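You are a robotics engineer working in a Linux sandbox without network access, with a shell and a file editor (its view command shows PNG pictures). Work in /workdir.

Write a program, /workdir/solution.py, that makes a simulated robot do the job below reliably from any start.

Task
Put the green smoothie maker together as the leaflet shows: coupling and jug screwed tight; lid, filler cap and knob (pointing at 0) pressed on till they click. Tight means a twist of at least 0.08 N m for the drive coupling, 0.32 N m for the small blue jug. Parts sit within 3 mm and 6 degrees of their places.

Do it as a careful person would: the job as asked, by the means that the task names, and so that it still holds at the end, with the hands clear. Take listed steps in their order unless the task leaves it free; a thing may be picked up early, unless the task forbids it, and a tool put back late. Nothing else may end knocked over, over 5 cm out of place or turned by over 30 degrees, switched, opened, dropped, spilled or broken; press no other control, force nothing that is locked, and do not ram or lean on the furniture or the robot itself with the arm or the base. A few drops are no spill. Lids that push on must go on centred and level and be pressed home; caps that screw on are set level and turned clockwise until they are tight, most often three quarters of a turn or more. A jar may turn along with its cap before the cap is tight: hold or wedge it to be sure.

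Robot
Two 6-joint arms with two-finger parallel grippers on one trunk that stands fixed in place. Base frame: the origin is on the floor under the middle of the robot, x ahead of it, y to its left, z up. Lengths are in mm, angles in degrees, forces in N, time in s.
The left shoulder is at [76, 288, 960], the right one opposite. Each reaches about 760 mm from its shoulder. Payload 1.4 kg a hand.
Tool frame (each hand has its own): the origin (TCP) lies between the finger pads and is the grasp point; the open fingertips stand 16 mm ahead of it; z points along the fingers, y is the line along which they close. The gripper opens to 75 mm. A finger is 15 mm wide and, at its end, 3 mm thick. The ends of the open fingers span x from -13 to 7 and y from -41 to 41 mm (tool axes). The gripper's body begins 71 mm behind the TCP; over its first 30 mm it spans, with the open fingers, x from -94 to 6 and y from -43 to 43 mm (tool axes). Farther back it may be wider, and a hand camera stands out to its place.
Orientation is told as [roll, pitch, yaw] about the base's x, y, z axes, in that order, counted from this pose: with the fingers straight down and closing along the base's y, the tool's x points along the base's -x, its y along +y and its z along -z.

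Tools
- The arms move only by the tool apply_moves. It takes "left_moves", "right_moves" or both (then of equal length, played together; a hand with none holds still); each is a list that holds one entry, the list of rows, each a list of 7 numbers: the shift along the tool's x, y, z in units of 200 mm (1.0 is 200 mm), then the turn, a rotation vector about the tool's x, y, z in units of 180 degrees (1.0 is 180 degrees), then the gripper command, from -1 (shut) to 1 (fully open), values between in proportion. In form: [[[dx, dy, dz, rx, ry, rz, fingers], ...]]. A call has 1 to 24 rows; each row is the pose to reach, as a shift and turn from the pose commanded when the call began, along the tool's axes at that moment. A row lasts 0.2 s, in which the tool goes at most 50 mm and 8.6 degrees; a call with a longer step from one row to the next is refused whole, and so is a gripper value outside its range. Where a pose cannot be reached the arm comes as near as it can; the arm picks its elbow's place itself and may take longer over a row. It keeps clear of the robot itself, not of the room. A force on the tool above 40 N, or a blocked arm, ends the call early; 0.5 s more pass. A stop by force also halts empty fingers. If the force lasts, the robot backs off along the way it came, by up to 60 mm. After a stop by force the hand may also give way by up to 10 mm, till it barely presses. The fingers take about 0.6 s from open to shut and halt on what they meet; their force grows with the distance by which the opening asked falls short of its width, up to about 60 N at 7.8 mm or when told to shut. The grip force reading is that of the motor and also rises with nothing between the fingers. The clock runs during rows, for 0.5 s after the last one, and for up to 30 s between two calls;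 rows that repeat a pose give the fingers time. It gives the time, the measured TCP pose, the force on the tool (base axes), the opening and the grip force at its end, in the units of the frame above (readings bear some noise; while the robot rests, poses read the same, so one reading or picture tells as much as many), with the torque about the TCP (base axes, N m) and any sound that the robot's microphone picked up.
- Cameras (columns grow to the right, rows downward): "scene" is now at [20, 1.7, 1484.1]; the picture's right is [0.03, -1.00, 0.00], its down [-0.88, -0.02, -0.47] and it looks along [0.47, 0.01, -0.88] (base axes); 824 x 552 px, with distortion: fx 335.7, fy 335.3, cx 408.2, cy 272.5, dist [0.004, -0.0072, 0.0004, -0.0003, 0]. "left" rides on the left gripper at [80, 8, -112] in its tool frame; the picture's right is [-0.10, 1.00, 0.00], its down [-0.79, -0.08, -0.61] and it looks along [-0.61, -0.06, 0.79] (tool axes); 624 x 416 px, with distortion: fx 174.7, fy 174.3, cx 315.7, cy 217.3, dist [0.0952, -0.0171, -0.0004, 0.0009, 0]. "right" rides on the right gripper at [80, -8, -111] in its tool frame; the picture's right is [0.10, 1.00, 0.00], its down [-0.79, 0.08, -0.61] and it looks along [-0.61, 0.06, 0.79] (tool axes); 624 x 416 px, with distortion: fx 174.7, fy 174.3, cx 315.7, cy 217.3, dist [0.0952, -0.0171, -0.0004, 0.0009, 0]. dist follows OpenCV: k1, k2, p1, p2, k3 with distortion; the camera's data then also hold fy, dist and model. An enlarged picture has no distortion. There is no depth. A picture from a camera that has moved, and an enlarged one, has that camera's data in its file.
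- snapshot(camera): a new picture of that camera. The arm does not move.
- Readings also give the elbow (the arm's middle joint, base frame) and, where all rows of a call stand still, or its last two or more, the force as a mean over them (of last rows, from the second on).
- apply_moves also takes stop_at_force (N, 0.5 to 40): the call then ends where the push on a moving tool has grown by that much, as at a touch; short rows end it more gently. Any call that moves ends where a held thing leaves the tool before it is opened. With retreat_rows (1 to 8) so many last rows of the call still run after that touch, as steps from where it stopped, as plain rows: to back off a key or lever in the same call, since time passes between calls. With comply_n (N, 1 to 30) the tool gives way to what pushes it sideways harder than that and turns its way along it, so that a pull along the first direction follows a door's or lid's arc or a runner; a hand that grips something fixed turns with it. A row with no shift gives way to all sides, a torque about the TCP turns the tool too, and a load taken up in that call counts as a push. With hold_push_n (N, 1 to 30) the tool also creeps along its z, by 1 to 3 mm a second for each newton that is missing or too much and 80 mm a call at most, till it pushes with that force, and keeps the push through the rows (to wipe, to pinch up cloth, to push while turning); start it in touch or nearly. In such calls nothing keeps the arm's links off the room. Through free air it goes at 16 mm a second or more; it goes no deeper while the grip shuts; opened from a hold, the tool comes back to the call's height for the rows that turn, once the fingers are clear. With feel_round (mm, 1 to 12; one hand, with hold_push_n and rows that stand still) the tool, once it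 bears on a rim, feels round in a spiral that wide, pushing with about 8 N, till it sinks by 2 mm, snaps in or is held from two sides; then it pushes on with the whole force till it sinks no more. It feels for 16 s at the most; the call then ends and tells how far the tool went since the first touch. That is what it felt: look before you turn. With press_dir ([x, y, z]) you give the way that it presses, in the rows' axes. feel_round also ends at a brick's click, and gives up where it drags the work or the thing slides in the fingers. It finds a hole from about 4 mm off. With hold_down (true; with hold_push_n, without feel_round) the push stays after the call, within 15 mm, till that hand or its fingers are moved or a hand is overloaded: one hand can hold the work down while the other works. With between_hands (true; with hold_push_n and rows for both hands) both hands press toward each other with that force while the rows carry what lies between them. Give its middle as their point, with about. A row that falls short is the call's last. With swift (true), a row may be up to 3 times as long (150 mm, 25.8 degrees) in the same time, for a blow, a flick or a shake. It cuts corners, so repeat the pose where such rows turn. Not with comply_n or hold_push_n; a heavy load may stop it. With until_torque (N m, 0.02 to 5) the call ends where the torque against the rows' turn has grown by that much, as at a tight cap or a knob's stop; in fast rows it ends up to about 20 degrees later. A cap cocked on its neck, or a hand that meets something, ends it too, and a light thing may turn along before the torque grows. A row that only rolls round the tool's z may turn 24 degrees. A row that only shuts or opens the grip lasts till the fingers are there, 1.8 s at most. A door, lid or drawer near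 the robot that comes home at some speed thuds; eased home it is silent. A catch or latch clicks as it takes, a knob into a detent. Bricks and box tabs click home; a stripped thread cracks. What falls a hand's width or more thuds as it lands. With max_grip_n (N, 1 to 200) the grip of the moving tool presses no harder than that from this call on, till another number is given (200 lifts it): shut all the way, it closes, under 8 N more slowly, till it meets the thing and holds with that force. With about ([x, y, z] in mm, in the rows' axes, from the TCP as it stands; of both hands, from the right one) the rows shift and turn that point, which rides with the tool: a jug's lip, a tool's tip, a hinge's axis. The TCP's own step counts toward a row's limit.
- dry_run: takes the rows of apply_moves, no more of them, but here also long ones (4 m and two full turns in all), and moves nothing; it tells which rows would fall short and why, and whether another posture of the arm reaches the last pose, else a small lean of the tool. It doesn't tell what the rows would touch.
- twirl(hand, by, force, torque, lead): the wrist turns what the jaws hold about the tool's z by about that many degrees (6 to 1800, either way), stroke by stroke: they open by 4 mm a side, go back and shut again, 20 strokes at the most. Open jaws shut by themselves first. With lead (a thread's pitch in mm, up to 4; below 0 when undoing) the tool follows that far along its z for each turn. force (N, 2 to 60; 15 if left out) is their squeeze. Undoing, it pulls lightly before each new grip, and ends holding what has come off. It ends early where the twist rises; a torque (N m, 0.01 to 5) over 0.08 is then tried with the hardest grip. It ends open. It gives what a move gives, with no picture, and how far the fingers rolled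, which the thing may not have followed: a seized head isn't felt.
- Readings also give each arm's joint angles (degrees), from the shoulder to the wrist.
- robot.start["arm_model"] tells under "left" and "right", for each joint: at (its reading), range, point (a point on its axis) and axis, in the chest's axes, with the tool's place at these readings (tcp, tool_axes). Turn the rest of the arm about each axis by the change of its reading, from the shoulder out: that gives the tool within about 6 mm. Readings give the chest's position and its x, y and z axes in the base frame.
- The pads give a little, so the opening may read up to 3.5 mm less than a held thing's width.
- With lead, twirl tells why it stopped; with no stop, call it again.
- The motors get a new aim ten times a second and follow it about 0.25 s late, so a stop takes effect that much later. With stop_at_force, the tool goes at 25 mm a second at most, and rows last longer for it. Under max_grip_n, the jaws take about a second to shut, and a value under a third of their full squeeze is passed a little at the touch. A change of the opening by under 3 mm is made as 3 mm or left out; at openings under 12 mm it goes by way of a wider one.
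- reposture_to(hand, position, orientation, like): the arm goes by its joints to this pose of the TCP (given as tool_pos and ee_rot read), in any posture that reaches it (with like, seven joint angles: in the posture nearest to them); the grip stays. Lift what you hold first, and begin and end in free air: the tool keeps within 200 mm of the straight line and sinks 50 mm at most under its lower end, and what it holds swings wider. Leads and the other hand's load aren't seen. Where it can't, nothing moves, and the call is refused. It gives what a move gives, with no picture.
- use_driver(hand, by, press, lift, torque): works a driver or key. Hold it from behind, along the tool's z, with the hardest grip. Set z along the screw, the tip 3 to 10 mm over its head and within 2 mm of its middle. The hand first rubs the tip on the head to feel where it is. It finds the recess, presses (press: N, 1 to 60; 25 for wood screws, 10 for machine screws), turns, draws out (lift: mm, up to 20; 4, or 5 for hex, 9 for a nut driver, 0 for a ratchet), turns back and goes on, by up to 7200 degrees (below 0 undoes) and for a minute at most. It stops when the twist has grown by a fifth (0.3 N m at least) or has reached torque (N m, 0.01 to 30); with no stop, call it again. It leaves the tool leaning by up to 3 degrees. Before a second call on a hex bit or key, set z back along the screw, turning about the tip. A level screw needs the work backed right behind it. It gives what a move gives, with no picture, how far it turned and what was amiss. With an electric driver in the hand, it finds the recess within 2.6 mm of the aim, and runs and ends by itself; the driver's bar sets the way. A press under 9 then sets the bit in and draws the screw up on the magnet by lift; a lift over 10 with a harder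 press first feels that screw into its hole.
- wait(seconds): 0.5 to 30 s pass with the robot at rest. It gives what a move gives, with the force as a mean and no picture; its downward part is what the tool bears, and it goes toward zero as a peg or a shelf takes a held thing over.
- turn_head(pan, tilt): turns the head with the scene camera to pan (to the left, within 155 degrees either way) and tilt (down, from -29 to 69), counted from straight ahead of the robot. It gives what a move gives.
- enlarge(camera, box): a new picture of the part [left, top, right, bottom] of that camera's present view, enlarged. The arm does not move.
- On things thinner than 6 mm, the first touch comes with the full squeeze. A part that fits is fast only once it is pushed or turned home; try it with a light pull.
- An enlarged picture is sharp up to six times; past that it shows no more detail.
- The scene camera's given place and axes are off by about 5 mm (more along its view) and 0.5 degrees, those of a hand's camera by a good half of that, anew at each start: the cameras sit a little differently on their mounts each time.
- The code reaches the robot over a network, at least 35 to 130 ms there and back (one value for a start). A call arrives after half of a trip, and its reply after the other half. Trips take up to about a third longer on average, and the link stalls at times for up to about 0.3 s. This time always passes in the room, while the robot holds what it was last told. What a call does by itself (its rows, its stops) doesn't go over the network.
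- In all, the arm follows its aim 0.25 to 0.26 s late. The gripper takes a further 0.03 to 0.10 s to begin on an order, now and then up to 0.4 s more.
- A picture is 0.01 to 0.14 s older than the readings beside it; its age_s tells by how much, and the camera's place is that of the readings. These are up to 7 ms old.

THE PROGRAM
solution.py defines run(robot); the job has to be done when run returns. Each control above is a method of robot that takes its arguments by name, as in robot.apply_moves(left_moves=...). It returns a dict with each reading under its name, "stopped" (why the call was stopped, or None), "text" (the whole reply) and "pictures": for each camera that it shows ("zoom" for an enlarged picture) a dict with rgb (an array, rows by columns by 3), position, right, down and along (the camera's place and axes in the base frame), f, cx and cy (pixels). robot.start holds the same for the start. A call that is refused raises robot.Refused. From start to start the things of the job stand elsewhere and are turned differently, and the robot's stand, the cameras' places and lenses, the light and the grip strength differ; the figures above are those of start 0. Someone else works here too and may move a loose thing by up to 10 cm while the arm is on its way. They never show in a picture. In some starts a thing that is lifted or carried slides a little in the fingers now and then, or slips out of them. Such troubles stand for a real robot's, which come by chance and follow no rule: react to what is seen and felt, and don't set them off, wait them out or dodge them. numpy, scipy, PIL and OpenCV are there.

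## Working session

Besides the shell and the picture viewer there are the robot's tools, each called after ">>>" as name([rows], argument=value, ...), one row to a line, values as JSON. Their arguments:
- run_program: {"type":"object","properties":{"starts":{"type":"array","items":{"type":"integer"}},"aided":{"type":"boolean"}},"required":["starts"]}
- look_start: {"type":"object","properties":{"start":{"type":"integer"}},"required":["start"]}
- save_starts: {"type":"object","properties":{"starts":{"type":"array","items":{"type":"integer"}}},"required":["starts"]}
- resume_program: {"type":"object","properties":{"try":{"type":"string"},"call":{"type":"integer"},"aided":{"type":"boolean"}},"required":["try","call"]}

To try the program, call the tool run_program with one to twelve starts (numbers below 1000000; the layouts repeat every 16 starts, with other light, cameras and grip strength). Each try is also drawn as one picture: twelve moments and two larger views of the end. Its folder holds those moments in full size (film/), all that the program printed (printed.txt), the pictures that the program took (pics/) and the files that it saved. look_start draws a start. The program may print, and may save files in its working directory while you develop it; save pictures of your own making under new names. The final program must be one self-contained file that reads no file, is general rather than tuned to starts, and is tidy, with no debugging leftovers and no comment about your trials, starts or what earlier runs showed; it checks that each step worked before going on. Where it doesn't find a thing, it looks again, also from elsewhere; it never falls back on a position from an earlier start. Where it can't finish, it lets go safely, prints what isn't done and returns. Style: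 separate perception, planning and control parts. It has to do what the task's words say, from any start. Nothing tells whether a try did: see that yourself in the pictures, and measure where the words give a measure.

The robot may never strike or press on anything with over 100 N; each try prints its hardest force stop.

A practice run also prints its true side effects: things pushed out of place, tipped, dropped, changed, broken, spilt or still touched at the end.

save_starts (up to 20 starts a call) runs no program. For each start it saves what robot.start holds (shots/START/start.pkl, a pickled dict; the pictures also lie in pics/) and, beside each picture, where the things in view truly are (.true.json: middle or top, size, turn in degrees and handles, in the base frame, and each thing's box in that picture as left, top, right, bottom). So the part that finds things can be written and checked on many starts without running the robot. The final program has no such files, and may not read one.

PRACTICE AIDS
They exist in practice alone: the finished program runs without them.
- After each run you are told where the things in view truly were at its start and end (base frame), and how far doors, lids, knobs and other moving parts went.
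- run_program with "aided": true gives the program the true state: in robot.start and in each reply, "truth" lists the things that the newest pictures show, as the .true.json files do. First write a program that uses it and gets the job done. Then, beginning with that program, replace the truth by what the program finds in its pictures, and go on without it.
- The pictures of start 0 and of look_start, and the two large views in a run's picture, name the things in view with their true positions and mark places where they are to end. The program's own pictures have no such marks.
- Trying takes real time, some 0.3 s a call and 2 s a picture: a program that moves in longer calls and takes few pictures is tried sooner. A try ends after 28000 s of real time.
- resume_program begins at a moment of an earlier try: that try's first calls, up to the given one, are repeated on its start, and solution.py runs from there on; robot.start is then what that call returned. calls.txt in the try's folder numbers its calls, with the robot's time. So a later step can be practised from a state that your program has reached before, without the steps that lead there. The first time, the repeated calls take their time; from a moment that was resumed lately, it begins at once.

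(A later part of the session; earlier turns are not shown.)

```bash
cd /workdir; ls; wc -l src/*.py
```

```text
__pycache__
base1.pkl
baseviews.pkl
build.sh
bundle.py
cal12.pkl
cal12b.pkl
dev.py
dev_run.py
devvis.py
dv.py
e1.py
e2.py
e3.py
e4.py
e5.py
e6.py
e7.py
e8.py
ed.py
exp1.py
exp10.py
exp11.py
exp12.py
exp2.py
exp3.py
exp4.py
exp5.py
exp6.py
exp7.py
exp8.py
exp9.py
exp_from.py
exp_knob.py
exp_left.py
exp_pull.py
fails.py
final_v10.py
glyphs.pkl
harness.py
ik.py
ims_base.pkl
ims_foot.pkl
ims_knob.pkl
kin.py
lg.sh
lr.sh
lv.sh
mont.py
pics
res1.pkl
runs
shapes0.py
shapes1.py
shots
solution.py
src
src_v1
src_v10
src_v2
src_v3
src_v4
src_v5
src_v6
src_v7
src_v8
src_v9
start0
strip.py
t1.py
t10.py
t11.py
t12.py
t13.py
t14.py
t15.py
t16.py
t17.py
t18.py
t19.py
t2.py
t20.py
t21.py
t22.py
t23.py
t24.py
t25.py
t26.py
t27.py
t28.py
t29.py
t3.py
t30.py
t31.py
t32.py
t33.py
t34.py
t35.py
t36.py
t37.py
t38.py
t39.py
t4.py
t40.py
t41.py
t42.py
t43.py
t44.py
t45.py
t46.py
t47.py
t48.py
t49.py
t5.py
t50.py
t51.py
t52.py
t53.py
t54.py
t55.py
t56.py
t57.py
t58.py
t59.py
t6.py
t60.py
t61.py
t62.py
t63.py
t64.py
t65.py
t66.py
t67.py
t68.py
t69.py
t7.py
t70.py
t71.py
t72.py
t73.py
t74.py
t75.py
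t76.py
t77.py
t78.py
t79.py
t8.py
t80.py
t81.py
t9.py
vis0.py
which.py
   120 src/a_head.py
   148 src/b_models.py
    85 src/b_parts.py
   226 src/c_fit.py
   259 src/d_calib.py
   171 src/e_survey.py
    70 src/f_kin.py
   407 src/g_plan.py
   234 src/h_control.py
   417 src/i_hand.py
   215 src/j_job.py
  2352 total
```

View /workdir/runs/052_start1/hand0.png

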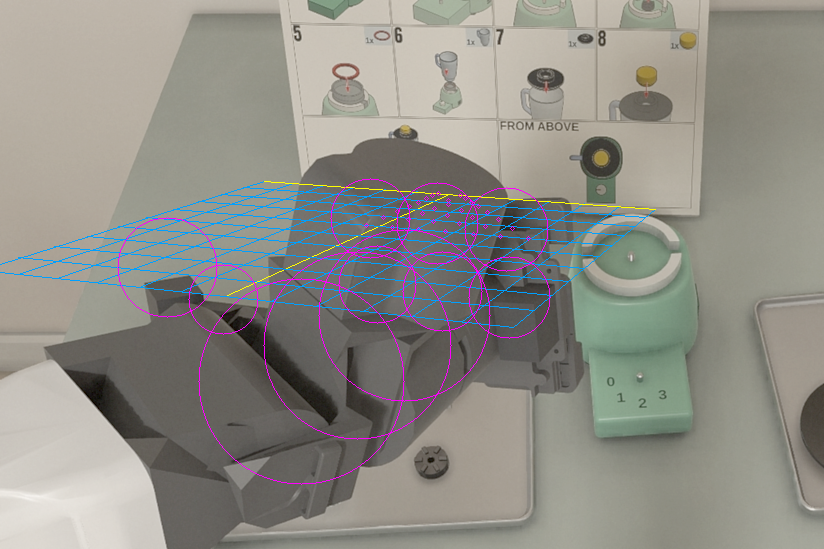

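View /workdir/runs/052_start1/hand1.png

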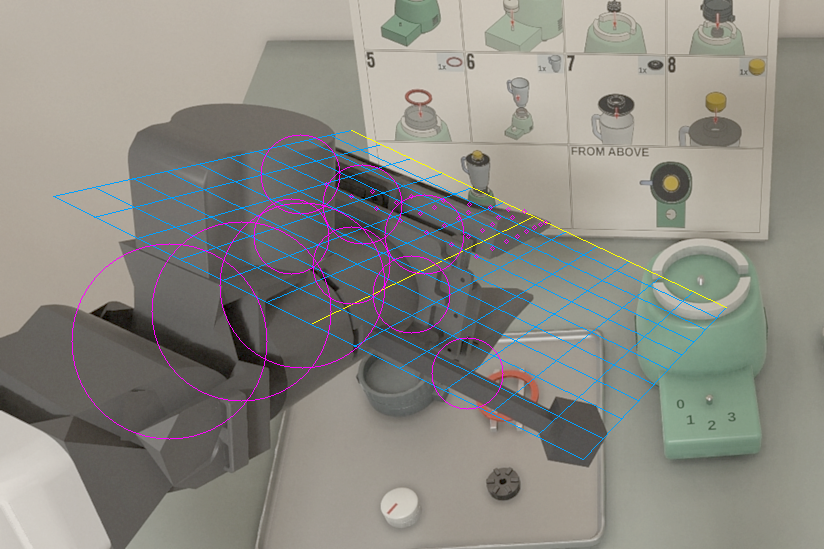

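```bash
cd /workdir; cat src/a_head.py src/f_kin.py src/g_plan.py
```

```text
"""Puts the smoothie maker together in the leaflet's order.

Lengths are in mm and angles in degrees. The file has these parts: geometry,
part models, perception, planning, control and the job's steps.
"""
from contextlib import suppress
from functools import partial

import cv2
import numpy as np
from scipy.ndimage import gaussian_filter1d, maximum_filter1d, minimum_filter1d
from scipy.optimize import least_squares
from scipy.spatial.transform import Rotation


class Trouble(Exception):
    """A step did not go as planned."""


class Blocked(Trouble):
    """The arm was stopped by what it met."""


# =============================================================================
# Geometry
# =============================================================================

UP = np.array([0.0, 0.0, 1.0])
TOOL_DOWN = np.diag([-1.0, 1.0, -1.0])


def unit(v):
    v = np.asarray(v, float)
    return v / (np.linalg.norm(v, axis=-1, keepdims=True) + 1e-12)


def wrap(angle, period=360.0):
    return (angle + period / 2) % period - period / 2


def rot(vector):
    return Rotation.from_rotvec(np.radians(np.asarray(vector, float))).as_matrix()


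def rot_vector(matrix):
    return np.degrees(Rotation.from_matrix(matrix).as_rotvec())


def rot_z(angle):
    c, s = np.cos(np.radians(angle)), np.sin(np.radians(angle))
    return np.array([[c, -s, 0], [s, c, 0], [0, 0, 1.0]])


def rot_between(a, b):
    axis = np.cross(a, b)
    return rot(unit(axis) * np.degrees(np.arctan2(np.linalg.norm(axis), np.dot(a, b))))


def heading(angle):
    return rot_z(angle)[:, 0]


def circle(radius, count=12):
    return np.array([radius * heading(a) for a in np.arange(count) * 360 / count])


def bearing(v):
    return np.degrees(np.arctan2(v[1], v[0]))


class Pose:
    """A rigid transform."""

    def __init__(self, p=(0, 0, 0), R=None):
        self.p = np.array(p, float)
        self.R = np.eye(3) if R is None else np.array(R, float)

    def __matmul__(self, other):
        if isinstance(other, Pose):
            return Pose(self.p + self.R @ other.p, self.R @ other.R)
        return np.asarray(other, float) @ self.R.T + self.p

    @property
    def inv(self):
        return Pose(-self.R.T @ self.p, self.R.T)

    @property
    def yaw(self):
        return bearing(rot_between(self.R[:, 2], UP) @ self.R[:, 0])

    @property
    def tilt(self):
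        return np.degrees(np.arccos(np.clip(self.R[2, 2], -1, 1)))

    @property
    def toppled(self):
        return self.tilt > 45

    def shifted(self, by):
        return Pose(self.p + by, self.R)

    def raised(self, by):
        return self.shifted(UP * by)

    def turned(self, vector, about):
        R = rot(vector)
        return Pose(about + R @ (self.p - about), R @ self.R)

    def toward(self, other, share):
        turn = rot((1 - share) * rot_vector(self.R @ other.R.T))
        return Pose(self.p + share * (other.p - self.p), turn @ other.R)

    def gap(self, other):
        """Distance and angle to another pose."""
        return np.linalg.norm(other.p - self.p), np.linalg.norm(rot_vector(other.R @ self.R.T))


def upright(p, yaw=0.0):
    return Pose(p, rot_z(yaw))



# =============================================================================
# Geometry of the arms
# =============================================================================

SWING, SHOULDER, ELBOW, PITCH, YAW, ROLL = range(6)
JOINT_LOW = np.array([-140.0, -88, 28, -88, -88, -118])
JOINT_HIGH = np.array([140.0, 118, 175, 88, 88, 118])
UPPER_ARM, FOREARM, FOREARM_BEND = 264.0, np.hypot(245, 60), np.arctan2(60, 245)
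WRIST, HAND, TCP_OFFSET = 74.0, 166.3, 44.0


def tool_axes(yaw, lean):
    """The tool with its closing line level, leaning so that the fingers point toward yaw."""
    return rot_z(yaw) @ rot([0, -lean, 0]) @ TOOL_DOWN


class Linkage:
    """One arm's joints: swing, shoulder, elbow, wrist pitch, wrist yaw and roll."""

    def __init__(self, side):
        self.root = np.array([60.0, 300.0 * side, 960.0])

    def chain(self, joints):
        """The tool's pose, and a point and the axis of each joint."""
        swing, shoulder, elbow, pitch, yaw, roll = np.radians(joints)
        out = np.array([np.cos(swing), np.sin(swing), 0])
        side = np.array([-np.sin(swing), np.cos(swing), 0])
        fore = shoulder + elbow - FOREARM_BEND
        dip = shoulder + elbow + pitch - np.pi / 2
        ahead = np.cos(dip) * out - np.sin(dip) * UP
        under = -np.sin(dip) * out - np.cos(dip) * UP
        at_shoulder = self.root + 20 * out
        at_elbow = at_shoulder + UPPER_ARM * (np.sin(shoulder) * out + np.cos(shoulder) * UP)
        at_pitch = at_elbow + FOREARM * (np.sin(fore) * out + np.cos(fore) * UP)
        at_yaw = at_pitch + WRIST * ahead
        z = np.cos(yaw) * ahead + np.sin(yaw) * side
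        level = np.cos(yaw) * side - np.sin(yaw) * ahead
        x, y = np.cos(roll) * under + np.sin(roll) * level, np.cos(roll) * level - np.sin(roll) * under
        pose = Pose(at_yaw + HAND * z + TCP_OFFSET * x, np.array([x, y, z]).T)
        points = np.array([self.root, at_shoulder, at_elbow, at_pitch, at_yaw, at_yaw])
        return pose, points, np.array([UP, side, side, side, -under, z])

    def forward(self, joints):
        return self.chain(joints)[0]

    def jacobian(self, joints, point):
        """Shift of a point in the hand (mm) and turn of the hand, for a radian of each joint."""
        _, points, axes = self.chain(joints)
        return np.vstack([np.cross(axes, point - points).T, axes.T])

    def inverse(self, pose, least_elbow=0.0):
        """The joint angles for a pose; out of reach, the arm is stretched toward it as far as the elbow may."""
        x, z = pose.R[:, 0], pose.R[:, 2]
        wrist = pose.p - HAND * z - TCP_OFFSET * x - self.root
        swing = np.arctan2(wrist[1], wrist[0])
        out = np.array([np.cos(swing), np.sin(swing), 0])
        side = np.array([-np.sin(swing), np.cos(swing), 0])
        yaw = np.arcsin(np.clip(z @ side, -1, 1))
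        dip = np.arctan2(-z[2], z @ out)
        r, h = wrist @ out - 20 - WRIST * np.cos(dip), wrist[2] + WRIST * np.sin(dip)
        bend = np.arccos(np.clip((r * r + h * h - UPPER_ARM ** 2 - FOREARM ** 2) / (2 * UPPER_ARM * FOREARM), -1, 1))
        bend = max(bend, np.radians(least_elbow) - FOREARM_BEND)
        shoulder = np.arctan2(r, h) - np.arctan2(FOREARM * np.sin(bend), UPPER_ARM + FOREARM * np.cos(bend))
        elbow = bend + FOREARM_BEND
        ahead = np.cos(dip) * out - np.sin(dip) * UP
        under = -np.sin(dip) * out - np.cos(dip) * UP
        roll = np.arctan2(x @ (np.cos(yaw) * side - np.sin(yaw) * ahead), x @ under)
        return np.degrees([swing, shoulder, elbow, dip - shoulder - elbow + np.pi / 2, yaw, roll])


# =============================================================================
# Planning: clearance, grasps and routes
# =============================================================================

# What each thing fills: tubes (inner radius, outer radius, bottom, top) and boxes (low corner, high corner).
BULK = {
    "base": ([(0, 63, 0, 55), (0, 57, 55, 82), (0, 50, 82, COLLAR_FLOOR), (COLLAR_IN, COLLAR_OUT, 90, COLLAR_TOP)],
             [((40, -43, 0), (134.5, 43, 34.5))]),
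    "knob": ([(0, 16, 0, 18)], []),
    "coupling": ([(0, 15, 0, 12)], []),
    "foot": ([(0, 35, 0, FOOT_FLOOR), (31, 35, 0, 32)], [((-45, -7, 0), (45, 7, 10))]),
    "ring": ([(23, 30, 0, 4)], []),
    "jug": ([(26, 31, 0, 12), (26, 44, 12, 35), (42, 50, 35, 95), (49, 53, 95, 125), (52, 55, 125, 150)],
            [((48, -7, 46), (99, 7, 138))]),
    "lid": ([(0, 58, 0, 15), (18, 26, 0, 30)], []),
    "cap": ([(0, 22, 0, 28)], []),
    "robot": ([], [((-100, -450, 793), (PLATE_FRONT, 450, PLATE_TOP)),
                   ((0, 240, 850), (120, 360, 990)), ((0, -360, 850), (120, -240, 990))]),
    "table": ([], [((-2000, -2000, 0), (2000, 2000, TRAY))]),
}
HAND_BODY = np.array([(x, y, -88, 19) for x in (-78, -44, -10) for y in (-32, 0, 32)] + [(-44, 0, z, 38) for z in (-125, -165, -205)])
SIGHT_LINE = np.linspace((16, 0, -15, 8), (72, 0, -100, 3), 6)


def top_of(name):
    return max(tube[3] for tube in BULK[name][0])


def clearance(spheres, things):
    """The least gap between spheres (..., n, 4) and the named things at their poses."""
    points, least = spheres[..., :3], np.inf
    for name, pose in things.items():
        local = pose.inv @ points
        flat = np.stack([np.hypot(local[..., 0], local[..., 1]), local[..., 2]], axis=-1)
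        tubes, boxes = BULK[name]
        spans = [(flat, (r0 or -r1, z0), (r1, z1)) for r0, r1, z0, z1 in tubes] + [(local, *box) for box in boxes]
        for where, low, high in spans:
            outside = np.maximum(np.subtract(low, where), where - high)
            gap = np.linalg.norm(np.maximum(outside, 0), axis=-1) + np.minimum(outside.max(axis=-1), 0)
            least = np.minimum(least, (gap - spheres[..., 3]).min(axis=-1))
    return least


def hand_spheres(opening, side, tip_allowance=0.0):
    """Spheres (x, y, z, radius) that cover the hand, in the tool's frame."""
    spheres = []
    for back in (0, 7, 15, 24, 35, 48, 63, 80):
        radius = -tip_allowance * max(0, 1 - back / 30)
        for x in np.linspace(-7 - 0.9 * back, 7, 2 + back // 14):
            for y in (opening / 2, opening / 2 + min(3 + 0.36 * back, 26)):
                spheres += [(x, y, 16 - back, radius), (x, -y, 16 - back, radius)]
    return np.array([*spheres, *HAND_BODY, (84, 8 * side, -117, 24), (45, 0, -130, 16)], float)


def part_spheres(name, held):
    """Points on the outside of a held part, in the tool's frame."""
    tubes, boxes = BULK[name]
    points = [r * heading(a) + z * UP for _, r, *ends in tubes for z in ends for a in range(0, 360, 30)]
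    points += [corner for box in boxes for edge in box_edges(*box) for corner in edge]
    return np.hstack([held @ np.array(points), np.zeros((len(points), 1))])


def placed(spheres, poses):
    return np.array([np.hstack([pose @ spheres[:, :3], spheres[:, 3:]]) for pose in poses])


def room(spheres, poses, things):
    """The clearance of the hand's spheres at each pose."""
    return clearance(placed(spheres, poses), things)


class Grip:
    """How a part is taken, with the fingertips at that height: across its middle, or by its wall.

    The wall has that radius. The fingers come from the part's top (end 1) or, on a toppled part, from its bottom (end -1).
    Beyond the greatest lean the camera no longer sees the part's seat.
    """

    def __init__(self, name, opening, height, weight=0.0, wall=0.0, force=200, greatest_lean=90, end=1):
        self.name, self.opening, self.height, self.weight = name, opening, height, weight
        self.wall, self.force, self.greatest_lean, self.end = wall, force, greatest_lean, end
        self.depth = top_of(name) - height if end > 0 else height

    def outward(self, part):
        """The way in which the fingers come off a part at that pose."""
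        return self.end * part.R[:, 2] if part.toppled else UP

    def way_off(self, part, gap):
        """The shift that takes the fingertips off the part and leaves a gap."""
        return (self.depth + gap) * self.outward(part)

    def pose(self, part, yaw, lean, side=0, tip=0.0):
        """The tool's pose at a part, which may lie askew or is to be tipped with its far side down."""
        middle = part @ ((self.height + self.end * 0.2 * max(0, lean - 50)) * UP)
        axes, across = tool_axes(yaw, lean), side * self.wall * heading(yaw + 90)
        toe = axes @ [7 if lean >= 0 else -7, 0, 16]
        pose = Pose(middle + across - (axes @ [1, 0, 9]) * [1, 1, 0] - toe[2] * UP, axes)
        if part.tilt > 4.5:
            pose = pose.turned(rot_vector(rot_between(UP, self.end * part.R[:, 2])), middle)
        return pose.turned(side * tip * heading(yaw), part.p - across) if tip else pose


GRIPS = {grip.name: grip for grip in (
    Grip("base", 32, COLLAR_FLOOR + 1, wall=40.4),
    Grip("knob", 44, 3),
    Grip("coupling", 46, 1.5),
    Grip("foot", 24, 22, weight=1.0, wall=33),
    Grip("ring", 16, -3, wall=26.25, force=15),
    Grip("jug", 40, 131, weight=2.0, wall=54, greatest_lean=40),
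    Grip("lid", 72, 17.5, weight=0.6),
    Grip("cap", 62, 10.5),
)}
NECK = Grip("jug", 75, 10, weight=2.0, end=-1)
YAWS = np.arange(-180, 180, 5)
LEANS = np.arange(-45, 75, 5)


def awkwardness(lean):
    """The more the tool leans, the lower its camera gets."""
    return max(0, lean - 25) ** 2 / 400


class Planner:
    """Chooses grasps and routes for one arm."""

    def __init__(self, calibration):
        self.calibration, self.side = calibration, calibration.side
        self.failures = {}

    @property
    def linkage(self):
        return self.calibration.linkage

    def margin(self, pose):
        """How far the joints stay from their limits at a pose; below zero it is out of reach."""
        joints = self.linkage.inverse(pose) - self.calibration.offsets
        return min(np.min(joints - JOINT_LOW), np.min(JOINT_HIGH - joints))

    def within_reach(self, pose):
        joints = self.linkage.inverse(pose, JOINT_LOW[ELBOW] + 3) - self.calibration.offsets
        return np.clip(joints, JOINT_LOW + 3, JOINT_HIGH - 3) + self.calibration.offsets

    def merits(self, grip, part, lean, side, things, rise=35.0, tip=0.0):
        """How good each of YAWS is for holding the part at that pose, with the camera seeing it; below zero it will not do."""
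        poses, outward = [grip.pose(part, yaw, lean, side, tip) for yaw in YAWS], grip.outward(part)
        reach = np.array([min(self.margin(pose) - 5, self.margin(pose.shifted(rise * outward)) - 1) for pose in poses])
        merit = np.minimum(reach / 15, 1)
        near = np.flatnonzero(reach > 0)
        if len(near):
            spheres = placed(hand_spheres(grip.opening, self.side, 9), [poses[i] for i in near])
            withdrawn = clearance(spheres + [*40 * outward, 0], things if part.toppled else {"robot": Pose()})
            gap = (np.minimum(clearance(spheres, things), withdrawn) - 3) / 8
            merit[near] = np.minimum(merit[near], gap) * 0.6 + 0.4 * merit[near] * (gap > 0)
            if part.p[2] < TRAY + 50:
                screens = {other: pose for other, pose in things.items() if other not in (grip.name, "table")}
                merit[near] *= np.where(room(SIGHT_LINE, [poses[i] for i in near], screens) > 0, 1, 0.2)
        straight = np.cos(np.radians(YAWS - bearing(part.p - self.linkage.root)))
        return np.where(merit > 0, merit + 0.1 * (1 + straight) + 0.15 * np.cos(np.radians(2 * lean - 30)), -1.0)

    def table(self, grip, part, things, leans=LEANS, **options):
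        sides = (-1, 1) if grip.wall else (0,)
        return {(lean, side): self.merits(grip, part, lean, side, things, **options) for lean in leans for side in sides}

    def route(self, start, end, spheres, things):
        """Poses from start to end by way of the joints, raised as far as it takes to stay clear."""
        wanted = min(18.0, *room(spheres, [start, end], things)) - 1
        best, widest = None, -np.inf
        for level in np.arange(min(start.p[2], end.p[2]), 1130, 25):
            stations = [self.linkage.inverse(start)]
            stations += [self.within_reach(pose.raised(level - pose.p[2])) for pose in (start, end) if level > pose.p[2]]
            stations.append(self.linkage.inverse(end))
            path = [self.linkage.forward(joints) for a, b in zip(stations, stations[1:])
                    for joints in np.linspace(a, b, int(np.abs(b - a).max() / 4) + 2)[1:]]
            gap = room(spheres, path, things).min()
            if gap > widest + 0.5:
                best, widest = path, gap
            if gap >= wanted:
                break
        return best

    def vantage(self, point, swing, lean, back, up, things):
        """A pose within easy reach from which the hand's camera sees a point below the fingers."""
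        yaw = bearing(point - self.linkage.root) + swing
        for extra in range(0, 50, 5):
            for rise in (0, 40, 80):
                pose = Pose(point + (up + rise) * UP - (back + extra) * heading(yaw), tool_axes(yaw, lean + extra))
                if self.margin(pose) > 10 and room(hand_spheres(75, self.side), [pose], things)[0] > 25:
                    return pose
        return None

    def grasps(self, grip, scene, **options):
        """The merits of the grasps on a part where it is; those like one that has failed on it count less."""
        table = self.table(grip, scene.things[grip.name], scene.around(), **options)
        for failed_yaw, failed_lean, _ in self.failures.get(grip, ()):
            for (lean, _), merits in table.items():
                merits[(np.abs(wrap(YAWS - failed_yaw)) < 12) & (abs(lean - failed_lean) < 12) & (merits > 0)] *= 0.2
        return table

    def pickings(self, name, scene):
        """The merits of the grasps in which a loose part can be taken, as nearly as can be within its lanes."""
        astray = np.zeros(len(YAWS))
        for toward, spread in scene.lanes.get(name, ()):
            astray = np.maximum(astray, np.abs(wrap(YAWS - toward, 180)) - spread)
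        return narrowed(self.grasps(GRIPS[name], scene), *(lambda lean, most=most: astray <= most for most in (0, 5, 10, 20)))

    def seatings(self, name, scene):
        """The merits of the grasps in which a part can be set on its seat with the camera watching."""
        puts = self.table(GRIPS[name], scene.seat(name), scene.around(name), rise=25, tip=SEATS[name].tip)
        least = min([lean for (lean, _), put in puts.items() if put.max() > 0.3], default=90)
        return narrowed(puts, lambda lean: outlook(name, scene) & (lean <= max(least, GRIPS[name].greatest_lean)))

    def transfer(self, name, scene):
        """The grasp (yaw, lean, side) that suits both a part's place and its seat, and the part's turn on the seat; or None."""
        part, puts, period = scene.things[name], self.seatings(name, scene), SEATS[name].period
        if best_merit(puts) < 0:
            raise Trouble(f"the seat of the {name} is out of reach")
        scores, grasps = common_grasps(self.pickings(name, scene), puts)
        turns = wrap(part.yaw - scene.seat(name).yaw + YAWS)
        scores[np.abs(misfit(turns, period)) > 2.6] = -np.inf
        best = scores.argmax()
        log('plan', name, scores[best], grasps[best], turns[best])  # dev
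        return (grasps[best], turns[best] - misfit(turns[best], period)) if scores[best] > -4 else None

    def stopover(self, name, scene):
        """A grasp and a free place on the worktop, with the right turn, for a part that can't go straight to its seat; or None."""
        part, picks, seatings = scene.things[name], self.pickings(name, scene), self.seatings(name, scene)
        spots = [spot for spot in free_spots(name, scene)
                 if spot[0] > 230 + SHAPES[name].radius and np.hypot(*(spot - self.linkage.root)[:2]) < 570]
        if scene.on_worktop(name) and not scene.lanes.get(name):
            spots.append(np.append(scene.stands.get(name, part.p)[:2] if part.toppled else part.p[:2], TRAY))
        turns = part.yaw - scene.seat(name).yaw + YAWS[:, None] + YAWS
        choices = []
        while spots and len(choices) < 5 and best_merit(picks) > 0.1:
            spot = min(spots, key=lambda spot: np.linalg.norm(spot - part.p))
            spots = [other for other in spots if np.linalg.norm(other - spot) > 15 + SHAPES[name].radius / 2]
            puts = self.table(GRIPS[name], upright(spot), scene.around(name))
            there, grasps = common_grasps(picks, puts, least=0.1)
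            onward = minimum_filter1d(common_grasps(puts, seatings, least=0.15)[0], 5, mode="wrap")
            scores = (there[:, None] + onward - 0.1 * np.abs(misfit(turns, SEATS[name].period))).max(axis=1)
            best = scores.argmax()
            log('plan stop', name, spot, scores[best], grasps[best], YAWS[best])  # dev
            if np.isfinite(scores[best]):
                choices.append((scores[best] - 0.05 * len(choices), grasps[best], upright(spot, part.yaw + YAWS[best])))
        return max(choices, key=lambda choice: choice[0])[1:] if choices else None

    def turnabout(self, name, scene):
        """A grasp on the neck of the toppled jug, and where to lay it down with its mouth nearer to an arm; or None."""
        def remoteness(pose):
            return min(abs(np.hypot(*(pose @ (250 * UP) - Linkage(side).root)[:2]) - 330) for side in (-1, 1))

        picks = {key: pick for key, pick in self.grasps(NECK, scene, leans=np.arange(-90, 91, 10)).items() if pick.max() > 0.2}
        places = [place for place in resting_places(name, scene) if remoteness(place) < remoteness(scene.things[name]) - 40
                  and np.hypot(*(place.p - self.linkage.root)[:2]) < 620]
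        places.sort(key=lambda place: remoteness(place) + 0.3 * place.gap(scene.things[name])[0])
        for place in places if picks else ():
            puts = {key: self.merits(NECK, place, *key, scene.around(name)) for key in picks}
            merit, grasp = lasting_grasp(picks, puts, wrap(place.yaw - scene.things[name].yaw))
            if merit > 0.2:
                log('plan turn', merit, grasp, fp(place), bearing(place.R[:, 2]))  # dev
                return grasp, place
        return None

    def stroke(self, name, scene, angle):
        """The grasp from which a seated part can be turned farthest toward that angle."""
        part = scene.things[name]
        starts = self.grasps(GRIPS[name], scene, leans=LEANS[::2], rise=20)
        ways = self.table(GRIPS[name], part, scene.around(name), LEANS[::2], rise=10)
        best = (-np.inf,)
        for key, start in starts.items():
            turn = np.minimum(free_turn(ways[key], int(np.sign(angle)) or 1), abs(angle))
            end = ways[key][(np.arange(len(YAWS)) + (np.sign(angle) * turn / 5).astype(int)) % len(YAWS)]
            score = (turn + 25 * (start + end)) * np.where(outlook(name, scene), 1, 0.2) - 40 * awkwardness(key[0])
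            score[start <= 0] = -np.inf
            best = max(best, (score.max(), (YAWS[score.argmax()], *key)))
        log('stroke plan', name, best)  # dev
        if not np.isfinite(best[0]):
            raise Trouble(f"the {name} is out of reach")
        return best[1]

    def tuck(self, name, scene, toward):
        """The grasp that has the fingers at that side of a part on its seat."""
        scores = {(lean, side): np.where(merits > 0, merits - awkwardness(lean) + 4 * side * np.sin(np.radians(toward - YAWS)), 0)
                  for (lean, side), merits in self.seatings(name, scene).items()}
        key = max(scores, key=lambda key: scores[key].max())
        return (YAWS[scores[key].argmax()], *key)

    def drag(self, name, scene, change):
        """The grasp on the collar or the foot by which the base can be slid as asked, and that change; None if there is none."""
        base, part = scene.things["base"], scene.things[name]
        there = {other: change @ pose if other in scene.mounted else pose for other, pose in scene.around().items()}
        starts, ends = self.table(GRIPS[name], part, scene.around()), self.table(GRIPS[name], change @ part, there)
        off_slot = (np.abs(wrap(YAWS - base.yaw, 180)) > 27) | (name != "base")
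        merit, grasp = lasting_grasp({key: start * off_slot for key, start in starts.items()}, ends, change.yaw)
        return (grasp, change) if merit > 0 else None

    def free_way(self, name, scene, grasp, angle):
        """How far toward that angle the hand can turn a seated part that it holds at that yaw, lean and side."""
        yaw, lean, side = grasp
        merits = self.merits(GRIPS[name], scene.seat(name), lean, side, scene.around(name), rise=10)
        free = free_turn(merits, int(np.sign(angle)) or 1)[np.argmin(np.abs(wrap(YAWS - yaw)))]
        return np.sign(angle) * min(free, abs(angle))


def outlook(name, scene):
    """For each of YAWS, whether the camera has a good view of a part's seat."""
    toward, spread = SEATS[name].sector
    return np.abs(wrap(YAWS + 180 - scene.seat(name).yaw - toward)) <= spread


def best_merit(table):
    return max(merits.max() for merits in table.values())


def narrowed(table, *rules):
    """A table of merits with only the yaws that a rule allows at each lean, by the first rule that leaves a good grasp."""
    for allowed in rules:
        kept = {key: np.where(allowed(key[0]), merits, -1.0) for key, merits in table.items()}
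        if best_merit(kept) > 0.3:
            return kept
    return table


def misfit(turn, period):
    """By how much a part's turn on its seat is off the nearest one that fits."""
    return wrap(turn, period) if period else 0 * turn


def common_grasps(picks, puts, least=0.0):
    """For each of YAWS as the hand's turn on the way: the score of the best grasp that has merit in both tables, and that grasp."""
    keys = sorted(picks.keys() & puts.keys())
    ends = (np.arange(len(YAWS))[:, None] + YAWS // 5) % len(YAWS)
    scores = []
    for key in keys:
        pick, put = picks[key][:, None], puts[key][ends]
        both = np.minimum(pick, put)
        scores.append(np.where(both > least, both + 0.1 * (pick + put) - awkwardness(key[0]), -np.inf))
    scores = np.vstack(scores)
    return scores.max(axis=0), [(YAWS[row % len(YAWS)], *keys[row // len(YAWS)]) for row in scores.argmax(axis=0)]


def lasting_grasp(starts, ends, turn):
    """The best grasp that has merit both before and after a turn about the upright, as (merit, grasp)."""
    merits = {key: np.minimum(starts[key], np.roll(ends[key], -round(turn / 5))) for key in starts}
    key = max(merits, key=lambda key: merits[key].max())
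    return merits[key].max(), (YAWS[merits[key].argmax()], *key)


def free_turn(merits, way):
    """For each of YAWS, by how many degrees the hand can go on turning that way."""
    free = [np.roll(merits, -way * k) > 0.2 for k in range(1, 25)]
    return 5 * np.cumprod(free, axis=0).sum(axis=0)


def among(places, points):
    """Which points lie between places that are known to be on the worktop, or nearly so."""
    hull = cv2.convexHull(np.float32(places)[:, :2].copy())
    return np.array([cv2.pointPolygonTest(hull, tuple(point[:2]), True) > -4 for point in points])


def free_spots(name, scene):
    """Places between those where things have stood that are level and leave room for a part."""
    spots = WORKTOP[::4, ::4].reshape(-1, 3)
    spots = spots[among(scene.places, spots)]
    stand, width = BULK[name][0][0][1], np.abs(part_spheres(name, Pose())[:, :2]).max()
    disc = np.vstack([circle(radius, int(radius)) for radius in np.arange(4, max(stand + 8, 35), 5)])
    spheres = np.hstack([spots + top_of(name) / 2 * UP, np.full((len(spots), 1), width + 12)])
    return spots[scene.worktop.plain(spots[:, None] + disc).all(axis=1) & (clearance(spheres[:, None], scene.around(name, "table")) > 0)]


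def resting_places(name, scene):
    """Poses in which a toppled part lies clear of the other things, with both ends between places where things have stood."""
    part, spots = scene.things[name], WORKTOP[::13, ::13].reshape(-1, 3)
    known = [*scene.places, part.p, part @ (top_of(name) * UP)]
    shifts = (spots[among(known, spots)] - part.p) * [1, 1, 0]
    places = [part.turned(turn * UP, part.p).shifted(shift) for turn in range(-150, 151, 30) for shift in shifts]
    clear = room(part_spheres(name, Pose()), places, scene.around(name, "table")) > 15
    return list(np.array(places)[clear & among(known, [place @ (top_of(name) * UP) for place in places])])


def handier_place(scene):
    """Where the base should be slid over the bare table so that both arms reach it well; None if it may stay."""
    base = scene.things["base"]
    left, right = Linkage(1).root, Linkage(-1).root
    wrists = SHAFT + 100 * np.array([heading(angle) for angle in (-74, 0, 74)])

    def stretch(pose):
        knob = np.linalg.norm((pose @ wrists - left)[:, :2], axis=1).min() + 45
        return max(500, knob * ("knob" not in scene.mounted), *(np.hypot(*(pose.p - root)[:2]) for root in (left, right)))

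    def cost(pose):
        distance, turn = base.gap(pose)
        return stretch(pose) + 0.1 * distance + 0.4 * turn

    if stretch(base) < 545:
        return None
    outline = [(x, y, 0) for x in range(50, 147, 4) for y in (-44, 44)] + [(146, y, 0) for y in range(-44, 45, 4)]
    outline = np.vstack([circle(62, 90), outline])
    places = [upright(base.p + distance * heading(direction), base.yaw + turn) for direction in range(100, 261, 4)
              for distance in range(8, 230, 4) for turn in (0, -10, 10, -25, 25)]
    for place in sorted(places, key=cost):
        if cost(place) > cost(base) - 15:
            return None
        if all(scene.worktop.bare(base.toward(place, share) @ outline).all() for share in np.linspace(1, 0.1, 19)):
            return place
    return None
```

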